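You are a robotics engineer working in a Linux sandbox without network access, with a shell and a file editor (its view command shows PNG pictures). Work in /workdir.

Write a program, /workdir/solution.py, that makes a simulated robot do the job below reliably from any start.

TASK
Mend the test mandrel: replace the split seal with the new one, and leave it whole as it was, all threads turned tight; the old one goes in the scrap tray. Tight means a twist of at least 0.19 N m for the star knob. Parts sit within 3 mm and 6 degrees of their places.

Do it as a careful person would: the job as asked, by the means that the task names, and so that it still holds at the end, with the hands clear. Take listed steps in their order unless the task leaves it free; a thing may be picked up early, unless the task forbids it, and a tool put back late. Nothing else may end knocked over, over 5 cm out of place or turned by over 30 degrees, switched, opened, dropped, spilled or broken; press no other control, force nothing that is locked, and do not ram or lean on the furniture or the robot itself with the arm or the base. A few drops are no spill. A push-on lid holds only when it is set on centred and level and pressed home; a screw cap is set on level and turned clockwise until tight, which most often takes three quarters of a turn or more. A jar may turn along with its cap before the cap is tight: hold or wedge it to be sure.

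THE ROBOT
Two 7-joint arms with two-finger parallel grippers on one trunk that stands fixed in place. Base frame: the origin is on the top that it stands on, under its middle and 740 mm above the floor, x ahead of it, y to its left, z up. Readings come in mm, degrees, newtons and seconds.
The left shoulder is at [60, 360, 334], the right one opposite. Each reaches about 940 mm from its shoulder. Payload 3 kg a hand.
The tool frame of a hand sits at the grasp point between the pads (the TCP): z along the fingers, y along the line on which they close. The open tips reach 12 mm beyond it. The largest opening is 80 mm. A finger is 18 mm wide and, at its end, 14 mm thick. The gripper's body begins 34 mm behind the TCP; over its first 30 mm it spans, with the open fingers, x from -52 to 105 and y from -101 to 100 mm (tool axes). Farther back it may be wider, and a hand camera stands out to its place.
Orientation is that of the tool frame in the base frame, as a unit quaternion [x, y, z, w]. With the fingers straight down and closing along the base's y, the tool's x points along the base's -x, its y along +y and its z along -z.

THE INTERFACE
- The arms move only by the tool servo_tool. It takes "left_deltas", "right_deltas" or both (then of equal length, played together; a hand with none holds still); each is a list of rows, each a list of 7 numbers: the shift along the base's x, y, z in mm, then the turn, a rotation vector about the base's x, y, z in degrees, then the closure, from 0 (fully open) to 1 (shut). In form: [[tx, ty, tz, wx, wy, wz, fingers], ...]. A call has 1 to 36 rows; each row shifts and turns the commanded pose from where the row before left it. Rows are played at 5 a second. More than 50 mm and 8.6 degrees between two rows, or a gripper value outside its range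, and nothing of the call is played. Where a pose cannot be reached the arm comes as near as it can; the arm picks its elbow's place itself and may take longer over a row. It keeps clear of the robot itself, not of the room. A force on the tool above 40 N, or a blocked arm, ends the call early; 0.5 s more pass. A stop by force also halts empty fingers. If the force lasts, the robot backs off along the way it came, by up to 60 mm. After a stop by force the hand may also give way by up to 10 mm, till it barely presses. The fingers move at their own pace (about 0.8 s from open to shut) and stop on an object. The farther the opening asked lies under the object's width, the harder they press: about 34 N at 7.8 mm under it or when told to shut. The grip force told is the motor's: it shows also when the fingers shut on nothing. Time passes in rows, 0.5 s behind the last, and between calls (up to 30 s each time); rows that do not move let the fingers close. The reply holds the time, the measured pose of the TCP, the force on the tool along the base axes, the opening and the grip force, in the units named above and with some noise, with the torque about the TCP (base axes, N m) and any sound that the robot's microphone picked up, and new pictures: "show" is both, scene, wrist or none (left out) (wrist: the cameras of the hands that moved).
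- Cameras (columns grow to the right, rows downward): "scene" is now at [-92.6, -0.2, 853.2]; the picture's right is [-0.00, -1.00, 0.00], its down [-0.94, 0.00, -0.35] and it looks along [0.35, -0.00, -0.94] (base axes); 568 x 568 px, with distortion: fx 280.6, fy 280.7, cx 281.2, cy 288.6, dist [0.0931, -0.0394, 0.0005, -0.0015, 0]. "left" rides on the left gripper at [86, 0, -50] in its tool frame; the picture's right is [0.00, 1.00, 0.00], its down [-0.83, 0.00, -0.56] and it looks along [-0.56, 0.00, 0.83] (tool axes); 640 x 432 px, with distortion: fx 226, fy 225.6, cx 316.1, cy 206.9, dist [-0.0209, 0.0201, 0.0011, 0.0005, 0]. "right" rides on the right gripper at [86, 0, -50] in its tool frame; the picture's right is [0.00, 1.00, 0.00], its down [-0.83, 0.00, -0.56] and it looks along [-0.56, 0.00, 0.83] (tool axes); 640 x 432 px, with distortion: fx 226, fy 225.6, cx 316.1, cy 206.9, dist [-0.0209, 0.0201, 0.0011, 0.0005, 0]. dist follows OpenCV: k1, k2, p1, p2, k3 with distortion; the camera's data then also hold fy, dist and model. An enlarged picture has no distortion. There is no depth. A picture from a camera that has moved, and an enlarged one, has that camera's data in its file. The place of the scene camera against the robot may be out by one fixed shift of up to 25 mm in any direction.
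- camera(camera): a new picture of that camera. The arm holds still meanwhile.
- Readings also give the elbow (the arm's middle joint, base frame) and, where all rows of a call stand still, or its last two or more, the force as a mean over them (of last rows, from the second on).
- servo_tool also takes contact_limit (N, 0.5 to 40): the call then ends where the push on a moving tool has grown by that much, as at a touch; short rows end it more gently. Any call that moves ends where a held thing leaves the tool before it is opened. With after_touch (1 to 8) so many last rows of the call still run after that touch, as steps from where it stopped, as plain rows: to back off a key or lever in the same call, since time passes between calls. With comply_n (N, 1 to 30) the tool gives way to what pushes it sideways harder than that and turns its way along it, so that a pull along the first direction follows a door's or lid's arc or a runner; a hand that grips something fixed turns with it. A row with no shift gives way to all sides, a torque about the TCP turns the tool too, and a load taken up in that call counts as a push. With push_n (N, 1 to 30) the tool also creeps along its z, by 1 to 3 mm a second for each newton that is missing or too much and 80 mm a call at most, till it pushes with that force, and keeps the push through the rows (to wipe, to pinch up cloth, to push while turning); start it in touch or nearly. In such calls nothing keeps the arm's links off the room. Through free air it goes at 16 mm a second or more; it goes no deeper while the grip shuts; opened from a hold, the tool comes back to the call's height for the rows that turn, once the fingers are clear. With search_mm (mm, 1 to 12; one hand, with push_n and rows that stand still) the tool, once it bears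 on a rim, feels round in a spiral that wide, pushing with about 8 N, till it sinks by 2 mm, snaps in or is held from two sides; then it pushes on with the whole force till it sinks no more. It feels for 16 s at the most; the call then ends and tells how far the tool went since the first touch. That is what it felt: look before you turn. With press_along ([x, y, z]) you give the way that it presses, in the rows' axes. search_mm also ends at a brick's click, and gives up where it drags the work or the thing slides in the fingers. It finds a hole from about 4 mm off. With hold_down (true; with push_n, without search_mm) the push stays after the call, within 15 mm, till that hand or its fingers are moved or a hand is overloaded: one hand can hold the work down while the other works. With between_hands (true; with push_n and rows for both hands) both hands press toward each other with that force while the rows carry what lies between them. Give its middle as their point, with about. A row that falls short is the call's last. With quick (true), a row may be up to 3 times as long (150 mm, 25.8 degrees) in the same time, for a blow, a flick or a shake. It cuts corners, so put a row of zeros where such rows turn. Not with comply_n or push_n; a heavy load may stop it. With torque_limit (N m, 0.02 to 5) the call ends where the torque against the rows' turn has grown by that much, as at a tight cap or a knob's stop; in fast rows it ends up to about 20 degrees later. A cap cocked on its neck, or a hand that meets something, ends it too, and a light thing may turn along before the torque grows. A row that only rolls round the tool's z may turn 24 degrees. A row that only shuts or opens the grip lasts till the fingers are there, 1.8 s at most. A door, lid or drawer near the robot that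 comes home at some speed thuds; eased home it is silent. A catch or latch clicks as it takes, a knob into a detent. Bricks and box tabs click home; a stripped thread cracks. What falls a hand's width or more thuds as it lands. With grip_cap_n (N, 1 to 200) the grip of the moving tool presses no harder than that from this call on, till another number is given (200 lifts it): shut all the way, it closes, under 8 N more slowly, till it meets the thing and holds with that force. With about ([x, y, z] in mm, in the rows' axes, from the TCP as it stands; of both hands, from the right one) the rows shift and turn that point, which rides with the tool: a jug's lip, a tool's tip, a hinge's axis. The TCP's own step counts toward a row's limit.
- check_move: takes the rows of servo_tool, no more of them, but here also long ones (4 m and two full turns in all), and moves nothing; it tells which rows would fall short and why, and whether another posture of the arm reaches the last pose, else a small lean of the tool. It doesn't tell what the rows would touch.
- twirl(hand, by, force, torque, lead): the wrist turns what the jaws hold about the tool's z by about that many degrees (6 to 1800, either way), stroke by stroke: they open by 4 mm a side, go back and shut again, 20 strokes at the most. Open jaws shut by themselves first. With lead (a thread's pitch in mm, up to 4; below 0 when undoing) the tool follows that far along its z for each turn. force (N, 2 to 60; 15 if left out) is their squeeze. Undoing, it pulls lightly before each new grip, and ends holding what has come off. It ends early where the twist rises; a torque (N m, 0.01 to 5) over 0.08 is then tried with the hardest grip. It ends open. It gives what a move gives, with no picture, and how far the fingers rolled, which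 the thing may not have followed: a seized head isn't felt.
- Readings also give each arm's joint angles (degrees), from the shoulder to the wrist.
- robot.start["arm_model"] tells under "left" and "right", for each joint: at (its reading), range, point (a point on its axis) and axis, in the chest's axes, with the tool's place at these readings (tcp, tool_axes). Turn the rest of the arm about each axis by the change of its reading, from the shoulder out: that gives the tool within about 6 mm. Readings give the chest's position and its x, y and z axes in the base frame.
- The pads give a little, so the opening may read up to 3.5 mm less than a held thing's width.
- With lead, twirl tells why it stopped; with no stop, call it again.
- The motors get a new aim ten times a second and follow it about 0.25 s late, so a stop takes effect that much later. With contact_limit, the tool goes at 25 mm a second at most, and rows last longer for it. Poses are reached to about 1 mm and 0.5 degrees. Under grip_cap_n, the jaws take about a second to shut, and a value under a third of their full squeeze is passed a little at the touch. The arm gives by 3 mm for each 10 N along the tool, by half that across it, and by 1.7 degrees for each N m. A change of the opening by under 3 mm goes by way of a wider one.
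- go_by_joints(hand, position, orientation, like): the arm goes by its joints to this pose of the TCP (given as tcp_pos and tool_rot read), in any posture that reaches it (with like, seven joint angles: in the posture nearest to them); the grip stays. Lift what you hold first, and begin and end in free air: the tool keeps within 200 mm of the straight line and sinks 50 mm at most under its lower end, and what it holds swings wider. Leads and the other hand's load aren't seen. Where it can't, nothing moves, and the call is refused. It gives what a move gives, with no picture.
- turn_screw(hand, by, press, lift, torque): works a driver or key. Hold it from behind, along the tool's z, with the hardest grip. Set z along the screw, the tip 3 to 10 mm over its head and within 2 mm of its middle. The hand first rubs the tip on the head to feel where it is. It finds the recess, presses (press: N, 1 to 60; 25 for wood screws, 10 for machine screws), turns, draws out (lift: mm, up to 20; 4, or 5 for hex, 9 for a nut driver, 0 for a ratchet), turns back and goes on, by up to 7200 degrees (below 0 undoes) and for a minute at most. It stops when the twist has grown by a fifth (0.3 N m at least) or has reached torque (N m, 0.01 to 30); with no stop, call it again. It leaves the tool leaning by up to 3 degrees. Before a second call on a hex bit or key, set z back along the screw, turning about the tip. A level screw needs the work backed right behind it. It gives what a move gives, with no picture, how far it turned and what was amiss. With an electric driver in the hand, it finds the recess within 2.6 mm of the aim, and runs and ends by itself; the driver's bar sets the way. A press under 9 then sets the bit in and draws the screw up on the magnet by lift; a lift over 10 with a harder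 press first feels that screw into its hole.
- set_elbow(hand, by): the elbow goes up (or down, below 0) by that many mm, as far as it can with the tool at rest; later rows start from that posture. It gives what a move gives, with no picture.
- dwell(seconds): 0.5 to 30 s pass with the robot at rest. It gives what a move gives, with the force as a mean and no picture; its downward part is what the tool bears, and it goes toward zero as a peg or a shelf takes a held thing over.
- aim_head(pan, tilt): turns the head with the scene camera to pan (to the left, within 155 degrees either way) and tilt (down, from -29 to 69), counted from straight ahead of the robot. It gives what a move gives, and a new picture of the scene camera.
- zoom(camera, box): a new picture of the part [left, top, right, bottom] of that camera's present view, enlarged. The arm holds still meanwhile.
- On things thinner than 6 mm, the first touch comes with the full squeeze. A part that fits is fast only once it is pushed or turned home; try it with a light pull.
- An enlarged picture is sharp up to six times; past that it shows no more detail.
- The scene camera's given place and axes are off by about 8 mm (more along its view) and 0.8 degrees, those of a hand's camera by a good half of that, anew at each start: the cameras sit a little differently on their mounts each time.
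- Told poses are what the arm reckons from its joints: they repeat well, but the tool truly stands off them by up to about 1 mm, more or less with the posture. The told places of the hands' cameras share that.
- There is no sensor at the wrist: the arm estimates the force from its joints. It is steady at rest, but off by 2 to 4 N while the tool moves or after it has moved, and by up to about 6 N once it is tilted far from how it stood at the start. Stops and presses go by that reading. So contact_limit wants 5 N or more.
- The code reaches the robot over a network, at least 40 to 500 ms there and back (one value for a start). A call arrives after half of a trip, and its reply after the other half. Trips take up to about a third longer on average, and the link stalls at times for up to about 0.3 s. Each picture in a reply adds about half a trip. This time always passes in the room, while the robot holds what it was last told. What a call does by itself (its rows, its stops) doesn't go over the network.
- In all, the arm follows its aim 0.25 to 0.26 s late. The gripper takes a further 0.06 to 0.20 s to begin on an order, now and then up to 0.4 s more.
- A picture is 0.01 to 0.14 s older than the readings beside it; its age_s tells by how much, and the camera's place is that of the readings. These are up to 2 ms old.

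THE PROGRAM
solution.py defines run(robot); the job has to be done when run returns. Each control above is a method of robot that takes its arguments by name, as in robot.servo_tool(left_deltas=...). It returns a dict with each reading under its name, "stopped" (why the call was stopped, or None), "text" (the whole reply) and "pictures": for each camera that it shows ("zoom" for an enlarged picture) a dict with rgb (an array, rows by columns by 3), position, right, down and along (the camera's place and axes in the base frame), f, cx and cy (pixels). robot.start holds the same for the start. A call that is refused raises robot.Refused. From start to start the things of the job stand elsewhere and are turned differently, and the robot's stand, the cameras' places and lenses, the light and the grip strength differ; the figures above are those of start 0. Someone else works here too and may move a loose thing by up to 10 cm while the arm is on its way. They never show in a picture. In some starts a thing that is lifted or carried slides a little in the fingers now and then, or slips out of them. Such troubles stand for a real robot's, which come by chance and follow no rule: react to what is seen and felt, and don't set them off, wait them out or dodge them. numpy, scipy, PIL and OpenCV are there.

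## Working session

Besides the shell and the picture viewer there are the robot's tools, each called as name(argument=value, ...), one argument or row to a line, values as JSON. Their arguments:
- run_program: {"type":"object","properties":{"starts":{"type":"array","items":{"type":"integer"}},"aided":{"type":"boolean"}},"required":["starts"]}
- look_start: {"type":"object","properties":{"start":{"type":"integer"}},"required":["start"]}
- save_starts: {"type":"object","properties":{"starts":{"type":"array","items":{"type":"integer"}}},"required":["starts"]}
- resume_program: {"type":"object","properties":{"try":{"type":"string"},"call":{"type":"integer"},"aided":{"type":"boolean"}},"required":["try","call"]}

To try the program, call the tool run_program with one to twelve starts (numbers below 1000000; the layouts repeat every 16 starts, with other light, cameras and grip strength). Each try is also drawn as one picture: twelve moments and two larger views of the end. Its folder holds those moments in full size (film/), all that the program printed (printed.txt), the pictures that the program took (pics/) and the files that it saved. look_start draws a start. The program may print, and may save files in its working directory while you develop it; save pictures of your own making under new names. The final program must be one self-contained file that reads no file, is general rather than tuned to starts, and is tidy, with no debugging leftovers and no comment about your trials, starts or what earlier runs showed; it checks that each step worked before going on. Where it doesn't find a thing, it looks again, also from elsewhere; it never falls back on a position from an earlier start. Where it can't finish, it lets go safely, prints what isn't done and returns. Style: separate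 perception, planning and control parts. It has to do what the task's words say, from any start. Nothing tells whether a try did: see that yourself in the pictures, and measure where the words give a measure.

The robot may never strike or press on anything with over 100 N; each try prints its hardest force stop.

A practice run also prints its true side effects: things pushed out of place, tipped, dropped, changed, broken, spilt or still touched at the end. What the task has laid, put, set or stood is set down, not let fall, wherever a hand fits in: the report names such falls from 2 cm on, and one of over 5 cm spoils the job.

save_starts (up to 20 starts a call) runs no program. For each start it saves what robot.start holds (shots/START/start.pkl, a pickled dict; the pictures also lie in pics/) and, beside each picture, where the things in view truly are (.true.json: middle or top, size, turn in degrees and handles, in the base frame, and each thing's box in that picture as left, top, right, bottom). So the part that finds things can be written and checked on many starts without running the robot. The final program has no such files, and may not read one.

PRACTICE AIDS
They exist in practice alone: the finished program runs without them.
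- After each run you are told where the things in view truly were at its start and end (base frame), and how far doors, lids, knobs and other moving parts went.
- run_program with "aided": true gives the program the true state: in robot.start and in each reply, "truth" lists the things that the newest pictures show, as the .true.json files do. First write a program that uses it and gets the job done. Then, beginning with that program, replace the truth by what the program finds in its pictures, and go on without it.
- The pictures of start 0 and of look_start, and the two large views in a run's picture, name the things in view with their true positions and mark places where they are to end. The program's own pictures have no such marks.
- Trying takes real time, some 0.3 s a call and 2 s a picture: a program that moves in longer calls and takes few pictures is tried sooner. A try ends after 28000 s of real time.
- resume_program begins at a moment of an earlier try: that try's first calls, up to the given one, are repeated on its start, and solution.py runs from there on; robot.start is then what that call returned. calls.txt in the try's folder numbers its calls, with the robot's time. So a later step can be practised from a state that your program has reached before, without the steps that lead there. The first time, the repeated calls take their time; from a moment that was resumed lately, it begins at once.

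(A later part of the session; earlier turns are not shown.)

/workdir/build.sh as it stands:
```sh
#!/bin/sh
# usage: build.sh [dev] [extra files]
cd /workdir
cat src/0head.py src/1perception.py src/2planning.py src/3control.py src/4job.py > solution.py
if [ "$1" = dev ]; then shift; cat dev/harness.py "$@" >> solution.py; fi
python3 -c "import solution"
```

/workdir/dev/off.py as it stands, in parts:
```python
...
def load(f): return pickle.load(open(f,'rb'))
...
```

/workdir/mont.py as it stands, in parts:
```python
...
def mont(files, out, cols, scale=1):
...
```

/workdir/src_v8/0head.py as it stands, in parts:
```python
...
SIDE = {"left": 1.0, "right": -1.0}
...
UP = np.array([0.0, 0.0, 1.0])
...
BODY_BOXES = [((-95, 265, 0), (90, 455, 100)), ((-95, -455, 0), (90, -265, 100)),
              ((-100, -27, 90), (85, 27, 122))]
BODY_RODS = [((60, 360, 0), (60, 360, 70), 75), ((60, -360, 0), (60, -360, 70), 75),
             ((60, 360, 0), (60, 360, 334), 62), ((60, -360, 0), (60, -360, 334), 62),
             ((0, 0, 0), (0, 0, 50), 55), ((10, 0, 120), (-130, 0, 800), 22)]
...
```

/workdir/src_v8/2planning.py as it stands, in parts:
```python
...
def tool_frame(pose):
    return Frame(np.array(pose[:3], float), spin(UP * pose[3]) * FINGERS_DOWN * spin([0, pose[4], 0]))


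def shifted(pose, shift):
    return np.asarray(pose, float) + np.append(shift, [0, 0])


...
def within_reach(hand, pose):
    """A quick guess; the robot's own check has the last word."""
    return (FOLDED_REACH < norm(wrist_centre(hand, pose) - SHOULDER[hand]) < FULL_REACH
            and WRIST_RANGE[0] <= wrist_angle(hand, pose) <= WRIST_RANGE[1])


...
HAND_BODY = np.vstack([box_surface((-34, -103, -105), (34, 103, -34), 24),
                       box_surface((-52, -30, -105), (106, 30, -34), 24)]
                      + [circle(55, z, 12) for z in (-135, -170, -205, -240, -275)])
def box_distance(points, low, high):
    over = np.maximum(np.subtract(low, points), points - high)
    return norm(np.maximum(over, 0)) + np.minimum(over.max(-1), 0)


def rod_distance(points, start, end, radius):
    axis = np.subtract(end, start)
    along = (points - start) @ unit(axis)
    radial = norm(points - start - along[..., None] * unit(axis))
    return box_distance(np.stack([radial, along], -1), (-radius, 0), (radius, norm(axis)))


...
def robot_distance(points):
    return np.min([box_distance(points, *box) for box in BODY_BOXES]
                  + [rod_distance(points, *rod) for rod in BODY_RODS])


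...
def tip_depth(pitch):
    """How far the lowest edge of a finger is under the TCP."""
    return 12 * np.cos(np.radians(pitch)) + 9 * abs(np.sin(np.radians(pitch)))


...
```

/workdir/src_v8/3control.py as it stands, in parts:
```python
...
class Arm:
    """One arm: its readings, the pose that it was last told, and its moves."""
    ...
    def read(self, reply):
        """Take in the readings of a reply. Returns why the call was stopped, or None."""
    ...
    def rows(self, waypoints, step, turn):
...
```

View /workdir/runs/047_start236/film.png

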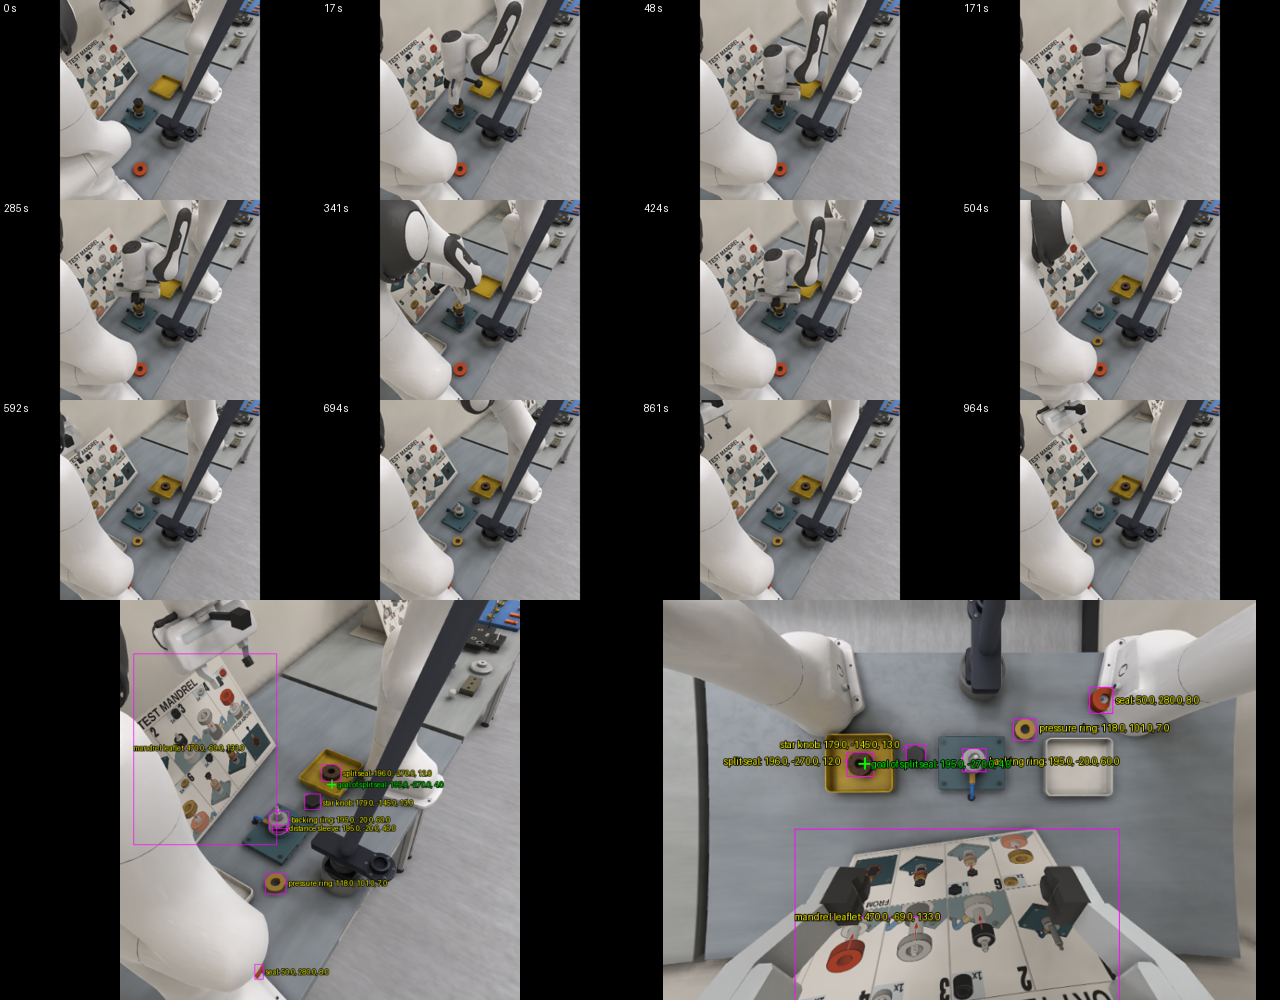

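```bash
cd /workdir; grep -v check_move runs/047_start236/calls.txt | sed -n 85,190p | tr '\n' ';'; echo; ls runs/047_start236/pics | grep png | tr '\n' ' '; cat mont.py; cat dev/off.py
```

```text
109 392.7 s servo_tool;110 392.8 s zoom;112 401.1 s servo_tool;113 402.1 s servo_tool;114 403.8 s go_by_joints;115 407.4 s servo_tool;116 409.3 s go_by_joints;117 412.0 s go_by_joints;118 414.9 s servo_tool;120 419.2 s servo_tool;121 420.0 s servo_tool;122 420.1 s zoom;123 421.2 s servo_tool;124 422.2 s servo_tool;125 424.4 s servo_tool;126 425.8 s servo_tool;127 428.2 s servo_tool;129 434.6 s servo_tool;130 434.7 s camera;131 437.8 s servo_tool;132 437.9 s zoom;133 440.2 s servo_tool;134 442.1 s servo_tool;135 443.5 s servo_tool;136 444.9 s servo_tool;137 446.0 s servo_tool;138 446.1 s zoom;140 454.1 s servo_tool;141 455.1 s servo_tool;142 456.8 s go_by_joints;143 460.6 s servo_tool;144 462.5 s go_by_joints;145 465.3 s go_by_joints;146 468.2 s servo_tool;148 472.5 s servo_tool;149 473.3 s servo_tool;150 473.4 s zoom;151 474.4 s servo_tool;152 475.6 s servo_tool;153 476.4 s servo_tool;154 478.6 s servo_tool;155 480.2 s servo_tool;156 483.2 s servo_tool;158 485.6 s servo_tool;159 485.7 s camera;160 488.3 s servo_tool;161 488.4 s zoom;162 490.5 s servo_tool;163 492.3 s servo_tool;164 493.3 s servo_tool;165 494.7 s servo_tool;166 495.6 s servo_tool;167 495.7 s zoom;169 502.3 s servo_tool;170 504.5 s go_by_joints;171 508.1 s servo_tool;172 509.9 s go_by_joints;173 512.3 s go_by_joints;174 515.3 s servo_tool;175 516.7 s servo_tool;176 518.7 s go_by_joints;178 523.6 s servo_tool;179 523.7 s camera;180 525.6 s servo_tool;181 525.7 s zoom;182 527.1 s servo_tool;183 528.1 s servo_tool;184 528.9 s servo_tool;185 531.0 s servo_tool;186 532.2 s servo_tool;187 533.3 s dwell;188 535.0 s servo_tool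;189 536.6 s servo_tool;191 541.3 s servo_tool;192 541.4 s camera;193 543.8 s servo_tool;194 543.9 s zoom;206 549.8 s servo_tool;207 549.9 s zoom;209 554.5 s servo_tool;210 555.5 s dwell;211 557.3 s servo_tool;213 561.2 s servo_tool;214 563.0 s go_by_joints;215 566.0 s servo_tool;216 566.1 s camera;218 568.2 s servo_tool;219 568.3 s camera;221 575.3 s servo_tool;222 575.4 s zoom;224 579.1 s servo_tool;225 579.2 s zoom;227 582.8 s servo_tool;229 587.3 s servo_tool;230 587.4 s camera;232 590.5 s servo_tool;233 590.5 s camera;235 593.0 s servo_tool;236 593.0 s camera;238 597.7 s servo_tool;239 597.8 s camera;241 602.1 s servo_tool;242 602.2 s camera;244 604.9 s servo_tool;245 604.9 s camera;246 607.3 s dwell;
000_left.png 000_right.png 000_scene.png 005_right.png 009_right.png 013_zoom.png 017_zoom.png 020_zoom.png 024_right.png 027_right.png 032_zoom.png 065_zoom.png 069_zoom.png 074_right.png 075_zoom.png 076_zoom.png 085_zoom.png 088_zoom.png 092_zoom.png 099_left.png 101_zoom.png 108_left.png 110_zoom.png 120_left.png 122_zoom.png 128_zoom.png 141_zoom.png 150_right.png 152_zoom.png 158_zoom.png 171_zoom.png 181_left.png 183_zoom.png 189_zoom.png 202_right.png 204_zoom.png 216_right.png 218_zoom.png 231_zoom.png 241_right.png 244_right.png 247_zoom.png 250_zoom.png 255_right.png 258_right.png 262_right.png 265_right.png 268_right.png 271_right.png 277_right.png 280_right.png 283_zoom.png 287_zoom.png 292_right.png 295_right.png 298_right.png 301_right.png 304_right.png 307_right.png 314_right.png 317_right.png 320_zoom.png 323_zoom.png 328_right.png 331_right.png 334_right.png 338_right.png 341_right.png 344_right.png 350_right.png 353_right.png 356_zoom.png 359_zoom.png 365_right.png 368_right.png 371_right.png 374_right.png 377_right.png 380_right.png 386_right.png 389_right.png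 393_zoom.png 396_zoom.png 401_right.png 404_right.png 407_right.png 410_right.png 413_right.png 416_right.png 423_right.png 426_right.png 429_zoom.png 432_zoom.png 437_right.png 440_right.png 443_right.png 446_right.png 449_right.png 452_right.png 459_right.png 462_right.png 465_zoom.png 468_zoom.png 473_right.png 476_right.png 479_right.png 482_right.png 486_right.png 489_right.png 495_right.png 498_right.png 501_zoom.png 504_zoom.png 509_right.png 512_right.png 515_right.png 518_right.png 522_right.png 525_right.png import sys, cv2, numpy as np
def mont(files, out, cols, scale=1):
    ims=[cv2.imread(f) if isinstance(f,str) else f for f in files]
    h=max(i.shape[0] for i in ims); w=max(i.shape[1] for i in ims)
    rows=(len(ims)+cols-1)//cols
    M=np.zeros((rows*h,cols*w,3),np.uint8)
    for k,i in enumerate(ims):
        M[k//cols*h:k//cols*h+i.shape[0],k%cols*w:k%cols*w+i.shape[1]]=i
    if scale!=1: M=cv2.resize(M,None,fx=scale,fy=scale,interpolation=cv2.INTER_AREA if scale<1 else cv2.INTER_CUBIC)
    cv2.imwrite(out,M)
if __name__=="__main__":
    mont(sys.argv[4:],sys.argv[1],int(sys.argv[2]),float(sys.argv[3]))
import sys,pickle,time,glob; sys.path.insert(0,'/workdir')
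from mont import mont
exec(''.join(open(f'/workdir/src/{n}.py').read() for n in ('0head','1perception','2planning','3control','4job')))
np.set_printoptions(suppress=True,precision=2,linewidth=200)
N={KNOB:'star knob',RING:'pressure ring',OLD_SEAL:'split seal',NEW_SEAL:'seal'}
BY={p.name:p for p in N}
def load(f): return pickle.load(open(f,'rb'))
def FR(t): return None if t is None else Frame(np.array(t[0]),Rotation.from_quat(t[1]))
def bench_of(s): return Bench(FR(s['mandrel']),FR(s['leaflet']),{k.replace('_',' '):FR(s[k]) for k in ('scrap_tray','seal_tray') if s[k]},{BY[k]:FR(v) for k,v in s['parts'].items()})
def V(f,mount=None,robot=False):
    d=load(f); pic=dict(d['pic'])
    if pic['rgb'].ndim<3: pic['rgb']=cv2.imdecode(pic['rgb'],1)
    v=View(pic,d.get('mount',np.zeros(6)) if mount is None else mount,d.get('cast',np.ones(3))); v.tool=Frame(d['tcp'],Rotation.from_quat(d['rot'])); v.hide_hand(v.tool,d['width'])
    if robot: v.hide_robot()
    v.T={t['name']:t for t in d['truth']}; v.raw=pic['rgb']; v.d=d
    if 'state' in d: v.bench=bench_of(d['state']); l=d['state']['load']; v.load=l and Load(BY[l[0]],FR(l[1]))
    return v
def P(run,n,**k): return V(f'/workdir/runs/{run}/p{n:03d}.pkl',**k)
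def draw(v,pts=(),col=(0,255,0),mask=True):
    im=np.ascontiguousarray(v.raw[...,::-1]).astype(np.uint8)
    if mask: im[v.clear==0]=im[v.clear==0]*[1,.8,.8]
    for p in pts:
        for q in v.project(p): cv2.circle(im,tuple(np.round(np.clip(q,-9,9999)*8).astype(int)),6,col,-1,cv2.LINE_AA,3)
    return im
def ol(v,part,f): return f.out(outline(v,part,f)[0])
if __name__=="__main__" and len(sys.argv)>3 and sys.argv[0].endswith('off.py'):
    ims=[];run=None
    for a in sys.argv[3:]:
        if a.isdigit(): im=draw(P(run,int(a)),mask=False); cv2.putText(im,f'{run} {a}',(4,16),0,.55,(255,0,255),2); ims.append(im)
        else: run=a
    mont(ims,'/workdir/pics/m.png',int(sys.argv[1]),float(sys.argv[2]))
```

```bash
cd /workdir && d=runs/047_start236/pics; python3 mont.py pics/m.png 3 0.75 $d/202_right.png $d/204_zoom.png $d/216_right.png $d/218_zoom.png $d/231_zoom.png $d/244_right.png
```

```text
(no output)
```

View /workdir/pics/m.png

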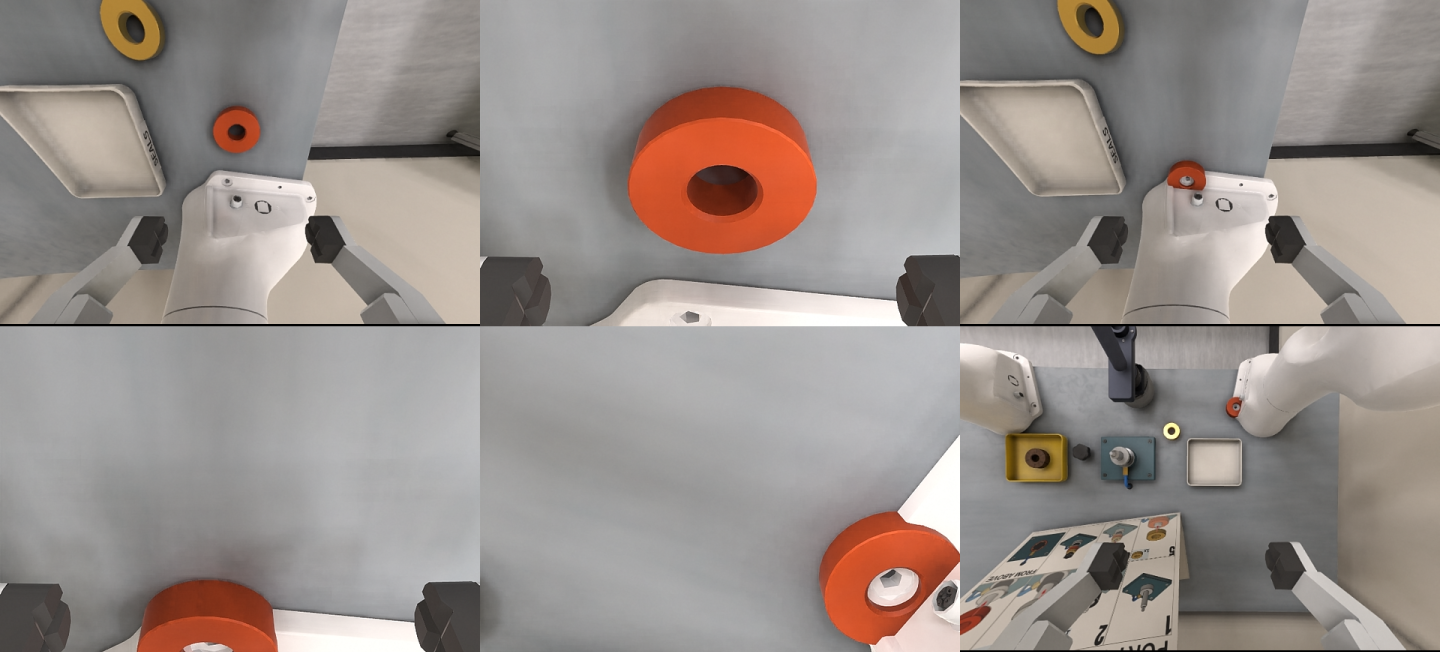

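```bash
cd /workdir && cat dev/xprobe.py; cat dev/mkresume.py; sed -n 1,112p src/1perception.py
```

```text
def _run(robot):
    job = Job(robot); job.get_ready(); out = []
    job.make_room(np.array([136, 274, 27.]))
    arm = job.arm
    arm.go(np.array([260, 120, 330, 60, 0.]))
    for pt in ((136, 274, 33), (136, 274, 56), (124, 258, 45), (113, 240, 30)):
        for yaw in range(-100, 261, 20):
            for pitch in (-40, -28, -18, 0, 20, 32, 42, 55):
                p = np.array([*pt, yaw, pitch], float)
                if not within_reach('right', p): continue
                d = robot_distance(tool_frame(p).out(HAND_BODY))
                if d < -14: continue
                ax = tool_frame(p).axis
                r = robot._r.check_move(right_deltas=arm.rows([np.array([260, 120, 200, yaw, pitch]), shifted(p, -ax * 60), p], 200, 45))
                out.append((p, d, r['text']))
    _pk.dump(out, open('probe.pkl', 'wb'))
# mkresume.py RUN CALL FIRST_STEP  -> dev/res.py (append after harness): restores the job's beliefs
import sys,pickle,glob,base64
run,call,step=sys.argv[1],int(sys.argv[2]),int(sys.argv[3])
f=open(f'runs/{run}/states.pkl','rb'); st=None
while True:
    try: n,s=pickle.load(f)
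    except EOFError: break
    if n<=call: st=s
cast={}
for p in sorted(glob.glob(f'runs/{run}/p*.pkl')):
    d=pickle.load(open(p,'rb')); cast[d['state']['hand']]=d['cast']
s0=pickle.load(open('shots/0/start.pkl','rb'))
blob=base64.b64encode(pickle.dumps((st,cast,s0['arm_model']))).decode()
open('dev/res.py','w').write(f'''
import base64 as _b64
_ST,_CAST,_AM=_pk.loads(_b64.b64decode("{blob}"))
def _FR(t): return None if t is None else Frame(np.array(t[0]),Rotation.from_quat(t[1]))
def _fake(robot):
    robot.start.setdefault("arm_model",_AM)
    robot.start["pictures"]={{h:dict(rgb=np.ones((432,640,3))*(130*_CAST.get(h,np.ones(3))*GRIPPER_COLOUR-8),f=226,cx=316.1,cy=206.9) for h in SIDE}}
_init2=Job.__init__
def _i2(self,robot):
    _fake(robot); _init2(self,robot); BY={{p.name:p for p in PARTS}}
    if _ST["hand"]!=self.arm.hand: self.arm,self.idle=self.idle,self.arm
    for a in (self.arm,self.idle): a.mount,a.calibrated,a.facing=_ST["arms"][a.hand]
    self.bench=Bench(_FR(_ST["mandrel"]),_FR(_ST["leaflet"]),{{k.replace("_"," "):_FR(_ST[k]) for k in ("scrap_tray","seal_tray") if _ST[k]}},{{BY[k]:_FR(v) for k,v in _ST["parts"].items()}})
    if _ST["load"] and self.arm.squeeze>3 and self.arm.width>5: self.load=Load(BY[_ST["load"][0]],_FR(_ST["load"][1])); self.arm.closure=1.0
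Job.__init__=_i2
_steps=Job.steps
Job.steps=lambda self:_steps(self)[{step}:]
''')
# ======================================================================================
# Perception
# ======================================================================================


def colour_cast(picture):
    """The tint of a hand's camera, judged by the gripper's body at the foot of its picture."""
    rgb = np.asarray(picture["rgb"], float)
    body = np.median(rgb[-14:-4, rgb.shape[1] // 3:-rgb.shape[1] // 3], axis=(0, 1)) + 8
    return body / body[1] / GRIPPER_COLOUR


class View:
    """One picture, free of distortion and tint, with the pose of its camera."""

    def __init__(self, picture, mount, cast):
        self.focal = np.array([picture["f"], picture.get("fy", picture["f"])], float)
        self.centre = np.array([picture["cx"], picture["cy"]], float)
        rgb = np.ascontiguousarray(picture["rgb"], np.uint8)
        self.clear = np.ones(rgb.shape[:2], np.uint8)
        if picture.get("dist") is not None:
            lens = np.array([[self.focal[0], 0, self.centre[0]],
                             [0, self.focal[1], self.centre[1]], [0, 0, 1]])
            rgb, self.clear = (cv2.undistort(layer, lens, np.array(picture["dist"], float))
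                               for layer in (rgb, self.clear))
        self.glare = np.clip((rgb[..., :2].min(-1) - 236.0) / 10, 0, 1)
        self.rgb = cv2.GaussianBlur((rgb / cast).astype(np.float32), (0, 0), 0.7)
        red, self.light, blue = cv2.split(np.log(self.rgb + 8))
        self.redness, self.warmth = red - self.light, red - blue
        self.greenness = 2 * self.light - red - blue
        axes = np.array([picture["right"], picture["down"], picture["along"]], float).T
        self.told = Frame(np.array(picture["position"], float), Rotation.from_matrix(axes))
        self.remount(mount)

    def remount(self, mount):
        """Correct the told camera pose by a shift and a turn in the camera's own axes."""
        self.camera = self.told * Frame(np.array(mount[:3]), spin(mount[3:]))

    def project(self, points):
        local = self.camera.into(points)
        return local[..., :2] / np.maximum(local[..., 2:], 5.0) * self.focal + self.centre

    def on_level(self, pixels, z):
        flat = (np.asarray(pixels, float) - self.centre) / self.focal
        rays = self.camera.turn.apply(np.concatenate([flat, np.ones_like(flat[..., :1])], -1))
        return self.camera.at + rays * (z - self.camera.at[2]) / np.minimum(rays[..., 2:], -1e-3)

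    def scale(self, point):
        """Pixels for each mm at a point."""
        return self.focal[0] / max(self.camera.into(point)[2], 20.0)

    def hide(self, points):
        """Leave out whatever lies behind the convex body with these corners."""
        if np.any(self.camera.into(points)[:, 2] > 5):
            hull = cv2.convexHull(np.round(self.project(points)).astype(np.int32))
            cv2.fillConvexPoly(self.clear, hull, 0)

    def hide_hand(self, tool, opening):
        for low, high in finger_boxes(opening):
            self.hide(tool.out(corners(np.array(low) - 1.0, np.array(high) + 1.0)))
        self.hide(tool.out(corners((-30, -104, -70), (30, 104, -33))))

    def hide_robot(self):
        for low, high in BODY_BOXES:
            self.hide(corners(low, high))
        for start, end, radius in BODY_RODS:
            ceiling = self.camera.at[2] - 60
            share = np.clip((ceiling - start[2]) / (end[2] - start[2]), 0, 1)
            top = np.array(start) + share * (np.array(end) - start)
            self.hide(np.vstack([circle(radius, 0) + start, circle(radius, 0) + top]))

    def shows(self, pixels):
        return sample(self.clear, pixels, cv2.INTER_NEAREST) > 0

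    def likeness(self, part):
        """From 0 to 1 for each pixel: how well its colour suits a part."""
        def within(layer, limits):
            return np.clip(np.minimum(layer - limits[0], limits[1] - layer) / 0.08 + 0.5, 0, 1)
        suits = within(self.warmth, part.warmth) * within(self.greenness, part.greenness)
        if part is KNOB:
            usual = np.percentile(self.light[::4, ::4], 70)
            suits = suits * np.clip((usual - 0.22 - self.light) / 0.2, 0, 1)
        return (np.maximum(suits, self.glare) if part is RING else suits).astype(np.float32)

    def mark(self, part):
        """A layer in which a part stands out from what it lies on by about 1."""
        return -self.light / 0.6 if part is KNOB else self.likeness(part)


def sample(layer, pixels, how=cv2.INTER_LINEAR):
    """The values of a picture at pixels (an array of any shape, by 2); 0 outside of it."""
    flat = np.clip(pixels.reshape(-1, 2), -9, 9999).astype(np.float32)
    table = np.zeros((-(-len(flat) // 1024) * 1024, 2), np.float32)
    table[:len(flat)] = flat
    values = cv2.remap(layer, table.reshape(-1, 1024, 2), None, how)
    return values.reshape(len(table), -1)[:len(flat)].reshape(pixels.shape[:-1] + layer.shape[2:])


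# ---- Plate, trays and leaflet: the pose at which an outline has the best contrast ----

def rectangle_probes(size):
    """Pairs of points just inside and just outside of the top edge of a block."""
    def probes(gap):
        along = np.linspace(-0.8, 0.8, 7)
        edge = np.array([p for t in along for p in ((1, t), (-1, t), (t, 1), (t, -1))])
        outward = np.column_stack([np.trunc(edge), np.zeros(len(edge))])
        points = np.column_stack([edge * size[:2] / 2, np.full(len(edge), size[2])])
        return points - gap * outward, points + gap * outward
    return probes


def tray_rim_probes(gap):
```

```bash
cd /workdir && cat > dev/xbase.py <<'EOF'


def run(robot):
    import pickle
    robot.start["pictures"] = {h: dict(rgb=np.ones((432, 640, 3)) * 120, f=226, cx=316.1, cy=206.9) for h in SIDE}
    arm = Arm(robot, "right"); left = Arm(robot, "left")
    print(arm.pose, arm.joints, left.joints)
    out = []
    for pt in ((50, 280), (50, 270), (50, 260)):
        for yaw in (45, 60, 75, 90, 105, 120, 135, 150, 165, 225, 240, 255, 270, -15, 0, 15):
            for pitch in (-28, -18, 0, 20, 42, 55, 62, 70):
                p = np.array([*pt, tip_depth(pitch) + 3, yaw, pitch], float)
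                body = tool_frame(p).out(HAND_BODY)
                d = robot_distance(body)
                if not within_reach('right', p) or d < -30 or body[:, 2].min() < -5: continue
                ax = tool_frame(p).axis
                r = robot.check_move(right_deltas=arm.rows([np.array([200, 120, 260, yaw, pitch]), shifted(p, -ax * 70 + UP * 40), p], 200, 45))
                out.append((p, d, r['text']))
                if "every row is in reach" in r['text']: print("OK", p, round(d), round(body[:, 2].min()))
    pickle.dump(out, open('probe.pkl', 'wb'))
    print(len(out))
EOF
cat src/0head.py src/1perception.py src/2planning.py src/3control.py src/4job.py dev/xbase.py > solution.py && python3 -c "import solution"
```

```text
(no output)
```

resume_program(
  try="047_start236",
  call=219,
  aided=true,
)

```text
start 236: the program ran to its end; ended at 570 s after 12 calls; force stops 0; side effects: none; picture: runs/048_start236/film.png
truly, at the start (base frame, mm): distance sleeve middle [195.0, -20.0, 45.0], turned -90.0 degrees; backing ring middle [195.0, -20.0, 60.0], turned -90.0 degrees; seal middle [33.0, 200.0, 8.0], turned -113.0 degrees; pressure ring middle [195.0, -20.0, 88.0], turned -90.0 degrees; star knob middle [195.0, -20.0, 109.0], turned -90.0 degrees; split seal middle [195.0, -20.0, 73.0], turned -90.0 degrees; scrap top [195.0, -270.0, 4.0], turned -90.0 degrees; mandrel leaflet middle [470.0, -69.0, 133.0], turned -82.0 degrees; scrap tray middle [195.0, -270.0, 11.0], turned -90.0 degrees
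truly, at the end (base frame, mm): distance sleeve middle [195.0, -20.0, 45.0], turned -90.0 degrees; backing ring middle [195.0, -20.0, 60.0], turned -90.0 degrees; seal middle [50.0, 280.0, 8.0], turned -121.0 degrees; pressure ring middle [118.0, 101.0, 7.0], turned 40.0 degrees; star knob middle [179.0, -145.0, 13.0], turned -55.0 degrees; split seal middle [196.0, -270.0, 12.0], turned -112.0 degrees; scrap top [195.0, -270.0, 4.0], turned -90.0 degrees; seal tray middle [205.0, 220.0, 11.0], turned -90.0 degrees; mandrel leaflet middle [470.0, -69.0, 133.0], turned -82.0 degrees
[2.99500000e+02 1.71100000e+02 3.98800000e+02 2.63694636e-01
 3.37166446e+01] [54.4 15.4  1.8 89.2 27.  95.1 53.6] [ 82.1   1.6 -84.5  57.7   2.1 122.3  -1.3]
12
```

```bash
cd /workdir && python3 - <<'EOF'
exec(open('dev/off.py').read())
for p,d,t in load('runs/048_start236/probe.pkl'): print(p,round(d),t[:330].replace('\n',' '))
for pitch in (42,55,62,70,75):
    p=np.array([50,275,tip_depth(pitch)+3,270,pitch],float); b=tool_frame(p).out(HAND_BODY)
    print(pitch,within_reach('right',p),[round(float(np.min(box_distance(b,*x)))) for x in BODY_BOXES],[round(float(np.min(rod_distance(b,*x)))) for x in BODY_RODS],b[:,2].min().round())
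EOF
```

```text
[ 50.   280.    17.82  90.   -28.  ] -29 right hand would fall short: row 5, 6 (row 5: the arm would meet the robot's body; short by 8.0 mm and 0.0 degrees; no clear posture reaches the last pose from here)
[ 50.   270.    17.82  90.   -28.  ] -28 right hand would fall short: row 6 (row 6: the arm would meet the robot's body; short by 80.0 mm and 0.0 degrees; no clear posture reaches the last pose from here)
[ 50.   270.    17.82 105.   -28.  ] -28 right hand would fall short: row 6 (row 6: the arm would meet the robot's body; short by 107.0 mm and 0.0 degrees; no clear posture reaches the last pose from here)
[ 50.   270.    17.82 120.   -28.  ] -28 right hand would fall short: row 5, 6 (row 5: the arm would meet the robot's body; short by 17.0 mm and 0.0 degrees; no clear posture reaches the last pose from here)
[ 50.   270.    17.82 135.   -28.  ] -28 right hand would fall short: row 6, 7 (row 6: the arm would meet the robot's body; short by 36.0 mm and 0.0 degrees; no clear posture reaches the last pose from here)
[ 50.   270.    17.94 270.    42.  ] -28 right hand would fall short: row 9 (row 9: the arm would meet the robot's body; short by 54.0 mm and 0.0 degrees; no clear posture reaches the last pose from here)
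[ 50.   260.    17.82  90.   -28.  ] -25 right hand would fall short: row 6 (row 6: the arm would meet the robot's body; short by 74.0 mm and 0.0 degrees; no clear posture reaches the last pose from here)
[ 50.   260.    17.82 105.   -28.  ] -27 right hand would fall short: row 6 (row 6: the arm would meet the robot's body; short by 77.0 mm and 0.0 degrees; no clear posture reaches the last pose from here)
[ 50.   260.    17.82 120.   -28.  ] -28 right hand would fall short: row 5, 6 (row 5: the arm would meet the robot's body; short by 6.0 mm and 0.0 degrees; no clear posture reaches the last pose from here)
[ 50.   260.    17.82 135.   -28.  ] -28 right hand would fall short: row 6, 7 (row 6: the arm would meet the robot's body; short by 25.0 mm and 0.0 degrees; no clear posture reaches the last pose from here)
[ 50.   260.    17.94 255.    42.  ] -24 right hand would fall short: row 9 (row 9: the arm would meet the robot's body; short by 60.0 mm and 0.0 degrees; no clear posture reaches the last pose from here)
[ 50.   260.    17.94 270.    42.  ] -18 right hand would fall short: row 9 (row 9: the arm would meet the robot's body; short by 40.0 mm and 0.0 degrees; no clear posture reaches the last pose from here)
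42 True [-16, 327, 60] [4, 355, -33, 348, 95, 40] 8.0
55 True [-13, 285, 8] [16, 309, -10, 316, 53, 5] -6.0
62 True [-9, 271, -14] [20, 293, 3, 305, 29, -1] -13.0
70 True [1, 263, -10] [26, 283, 19, 296, 3, 4] -22.0
75 True [4, 260, -9] [30, 280, 28, 293, -17, 4] -27.0
```

```bash
cd /workdir && ./build.sh && md5sum solution.py runs/046_start220/solution.py runs/047_start266/solution.py && awk 'length>108' solution.py; grep -n -i "truth\|pickle\|open(\|debug\|todo\|layout" solution.py; grep -n "print(" solution.py; python3 -m pyflakes solution.py 2>&1 | head -3
grep -H Trouble runs/04[67]*/printed.txt | cut -c6-130 | uniq
for r in 047_start240 046_start225; do ls runs/$r/pics | grep png | tr '\n' ' '; echo; done
python3 - <<'EOF'
import glob,cv2,sys
sys.path.insert(0,'/workdir')
from mont import mont
ims=[]
for r,a,b in (('047_start236',11,19),('047_start240',11,43),('046_start225',11,43)):
    for f in sorted(glob.glob(f'/workdir/runs/{r}/pics/*.png'))[a:b]:
        im=cv2.resize(cv2.imread(f),(192,130)); cv2.putText(im,r[-3:]+' '+f.split('/')[-1][:3],(3,14),0,.5,(255,0,255),2); ims.append(im)
mont(ims,'/workdir/pics/m.png',8,1)
EOF
```

```text
2c1148c27d917a7e625955ba5a5746d4  solution.py
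2c1148c27d917a7e625955ba5a5746d4  runs/046_start220/solution.py
2c1148c27d917a7e625955ba5a5746d4  runs/047_start266/solution.py
1982:                print(f"Trouble: {trouble}.")
2019:    print(f"Not done: {'; '.join(name for name, _ in steps)}." if steps else "The mandrel is mended.")
python3.13: No module named pyflakes
046_start225/printed.txt:Trouble: the pressure ring did not come along.
046_start229/printed.txt:Trouble: the star knob is not where it was.
046_start230/printed.txt:Trouble: the pressure ring is not where it was.
046_start230/printed.txt:Trouble: the right hand finds no way to its goal.
047_start236/printed.txt:Trouble: the right arm was stopped: stopped in row 14 (right hand): the held thing left the tool; th
047_start236/printed.txt:Trouble: the fingers shut to 0 mm, not on the new seal.
047_start236/printed.txt:Trouble: the new seal is not where it was.
047_start236/printed.txt:Trouble: the new seal is nowhere to be seen.
047_start237/printed.txt:Trouble: the star knob is not where it was.
047_start240/printed.txt:Trouble: the star knob did not come along.
047_start240/printed.txt:Trouble: the right arm was stopped: stopped in row 7 (right hand): the held thing left the tool; the
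000_left.png 000_right.png 000_scene.png 005_right.png 008_right.png 012_zoom.png 016_zoom.png 019_zoom.png 023_right.png 026_right.png 031_zoom.png 065_zoom.png 069_zoom.png 083_right.png 085_zoom.png 091_zoom.png 095_zoom.png 104_right.png 106_zoom.png 113_zoom.png 124_zoom.png 127_zoom.png 130_zoom.png 134_zoom.png 145_left.png 147_zoom.png 153_zoom.png 164_right.png 166_zoom.png 175_zoom.png 176_zoom.png 188_zoom.png 191_right.png 193_zoom.png 205_zoom.png 209_zoom.png 214_right.png 215_zoom.png 218_right.png 220_zoom.png 231_zoom.png 232_zoom.png 243_zoom.png 246_right.png 249_zoom.png 257_zoom.png 258_zoom.png 294_zoom.png 297_right.png 300_right.png 303_right.png 304_zoom.png 
000_left.png 000_right.png 000_scene.png 005_right.png 008_right.png 012_zoom.png 016_zoom.png 019_zoom.png 023_right.png 026_right.png 032_zoom.png 062_right.png 064_zoom.png 070_zoom.png 075_zoom.png 088_right.png 090_zoom.png 096_zoom.png 108_zoom.png 111_zoom.png 114_zoom.png 118_zoom.png 127_left.png 129_zoom.png 136_zoom.png 153_right.png 155_zoom.png 165_zoom.png 166_zoom.png 179_zoom.png 182_right.png 184_zoom.png 198_zoom.png 201_zoom.png 206_right.png 207_zoom.png 211_right.png 213_zoom.png 223_zoom.png 224_zoom.png 233_zoom.png 236_right.png 238_zoom.png 247_zoom.png 248_zoom.png 284_zoom.png 288_right.png 291_right.png 294_right.png 295_zoom.png 
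```

View /workdir/pics/m.png

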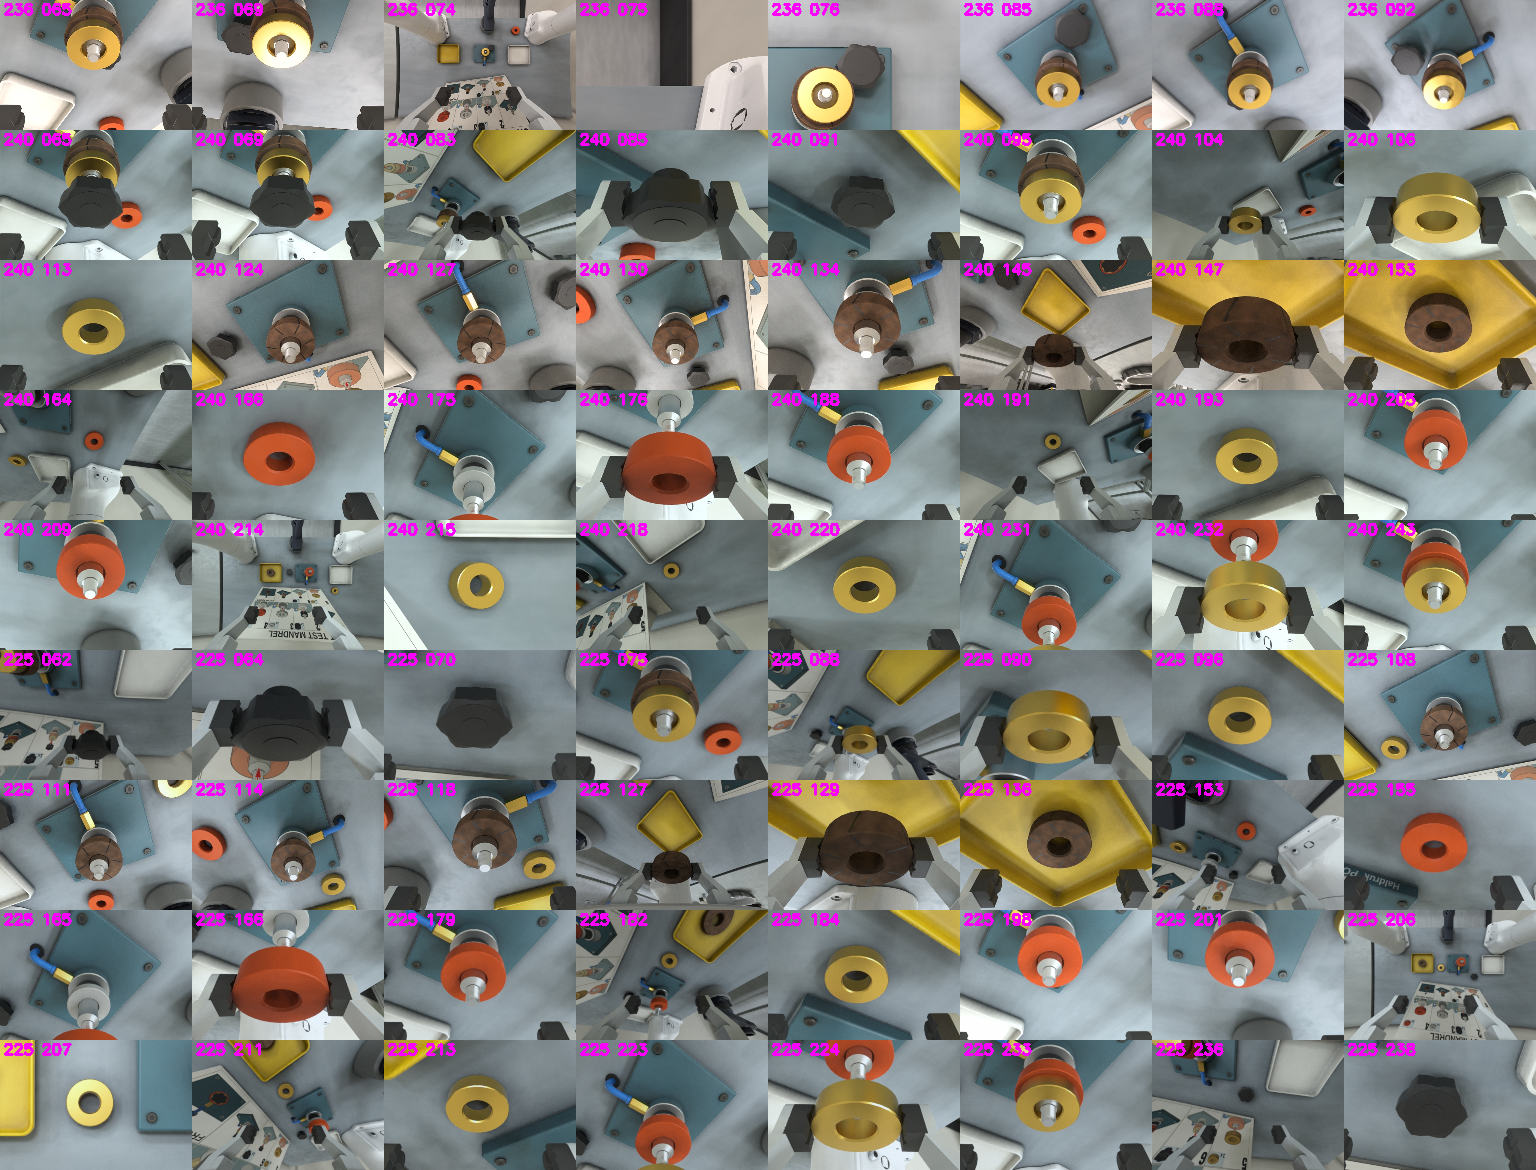

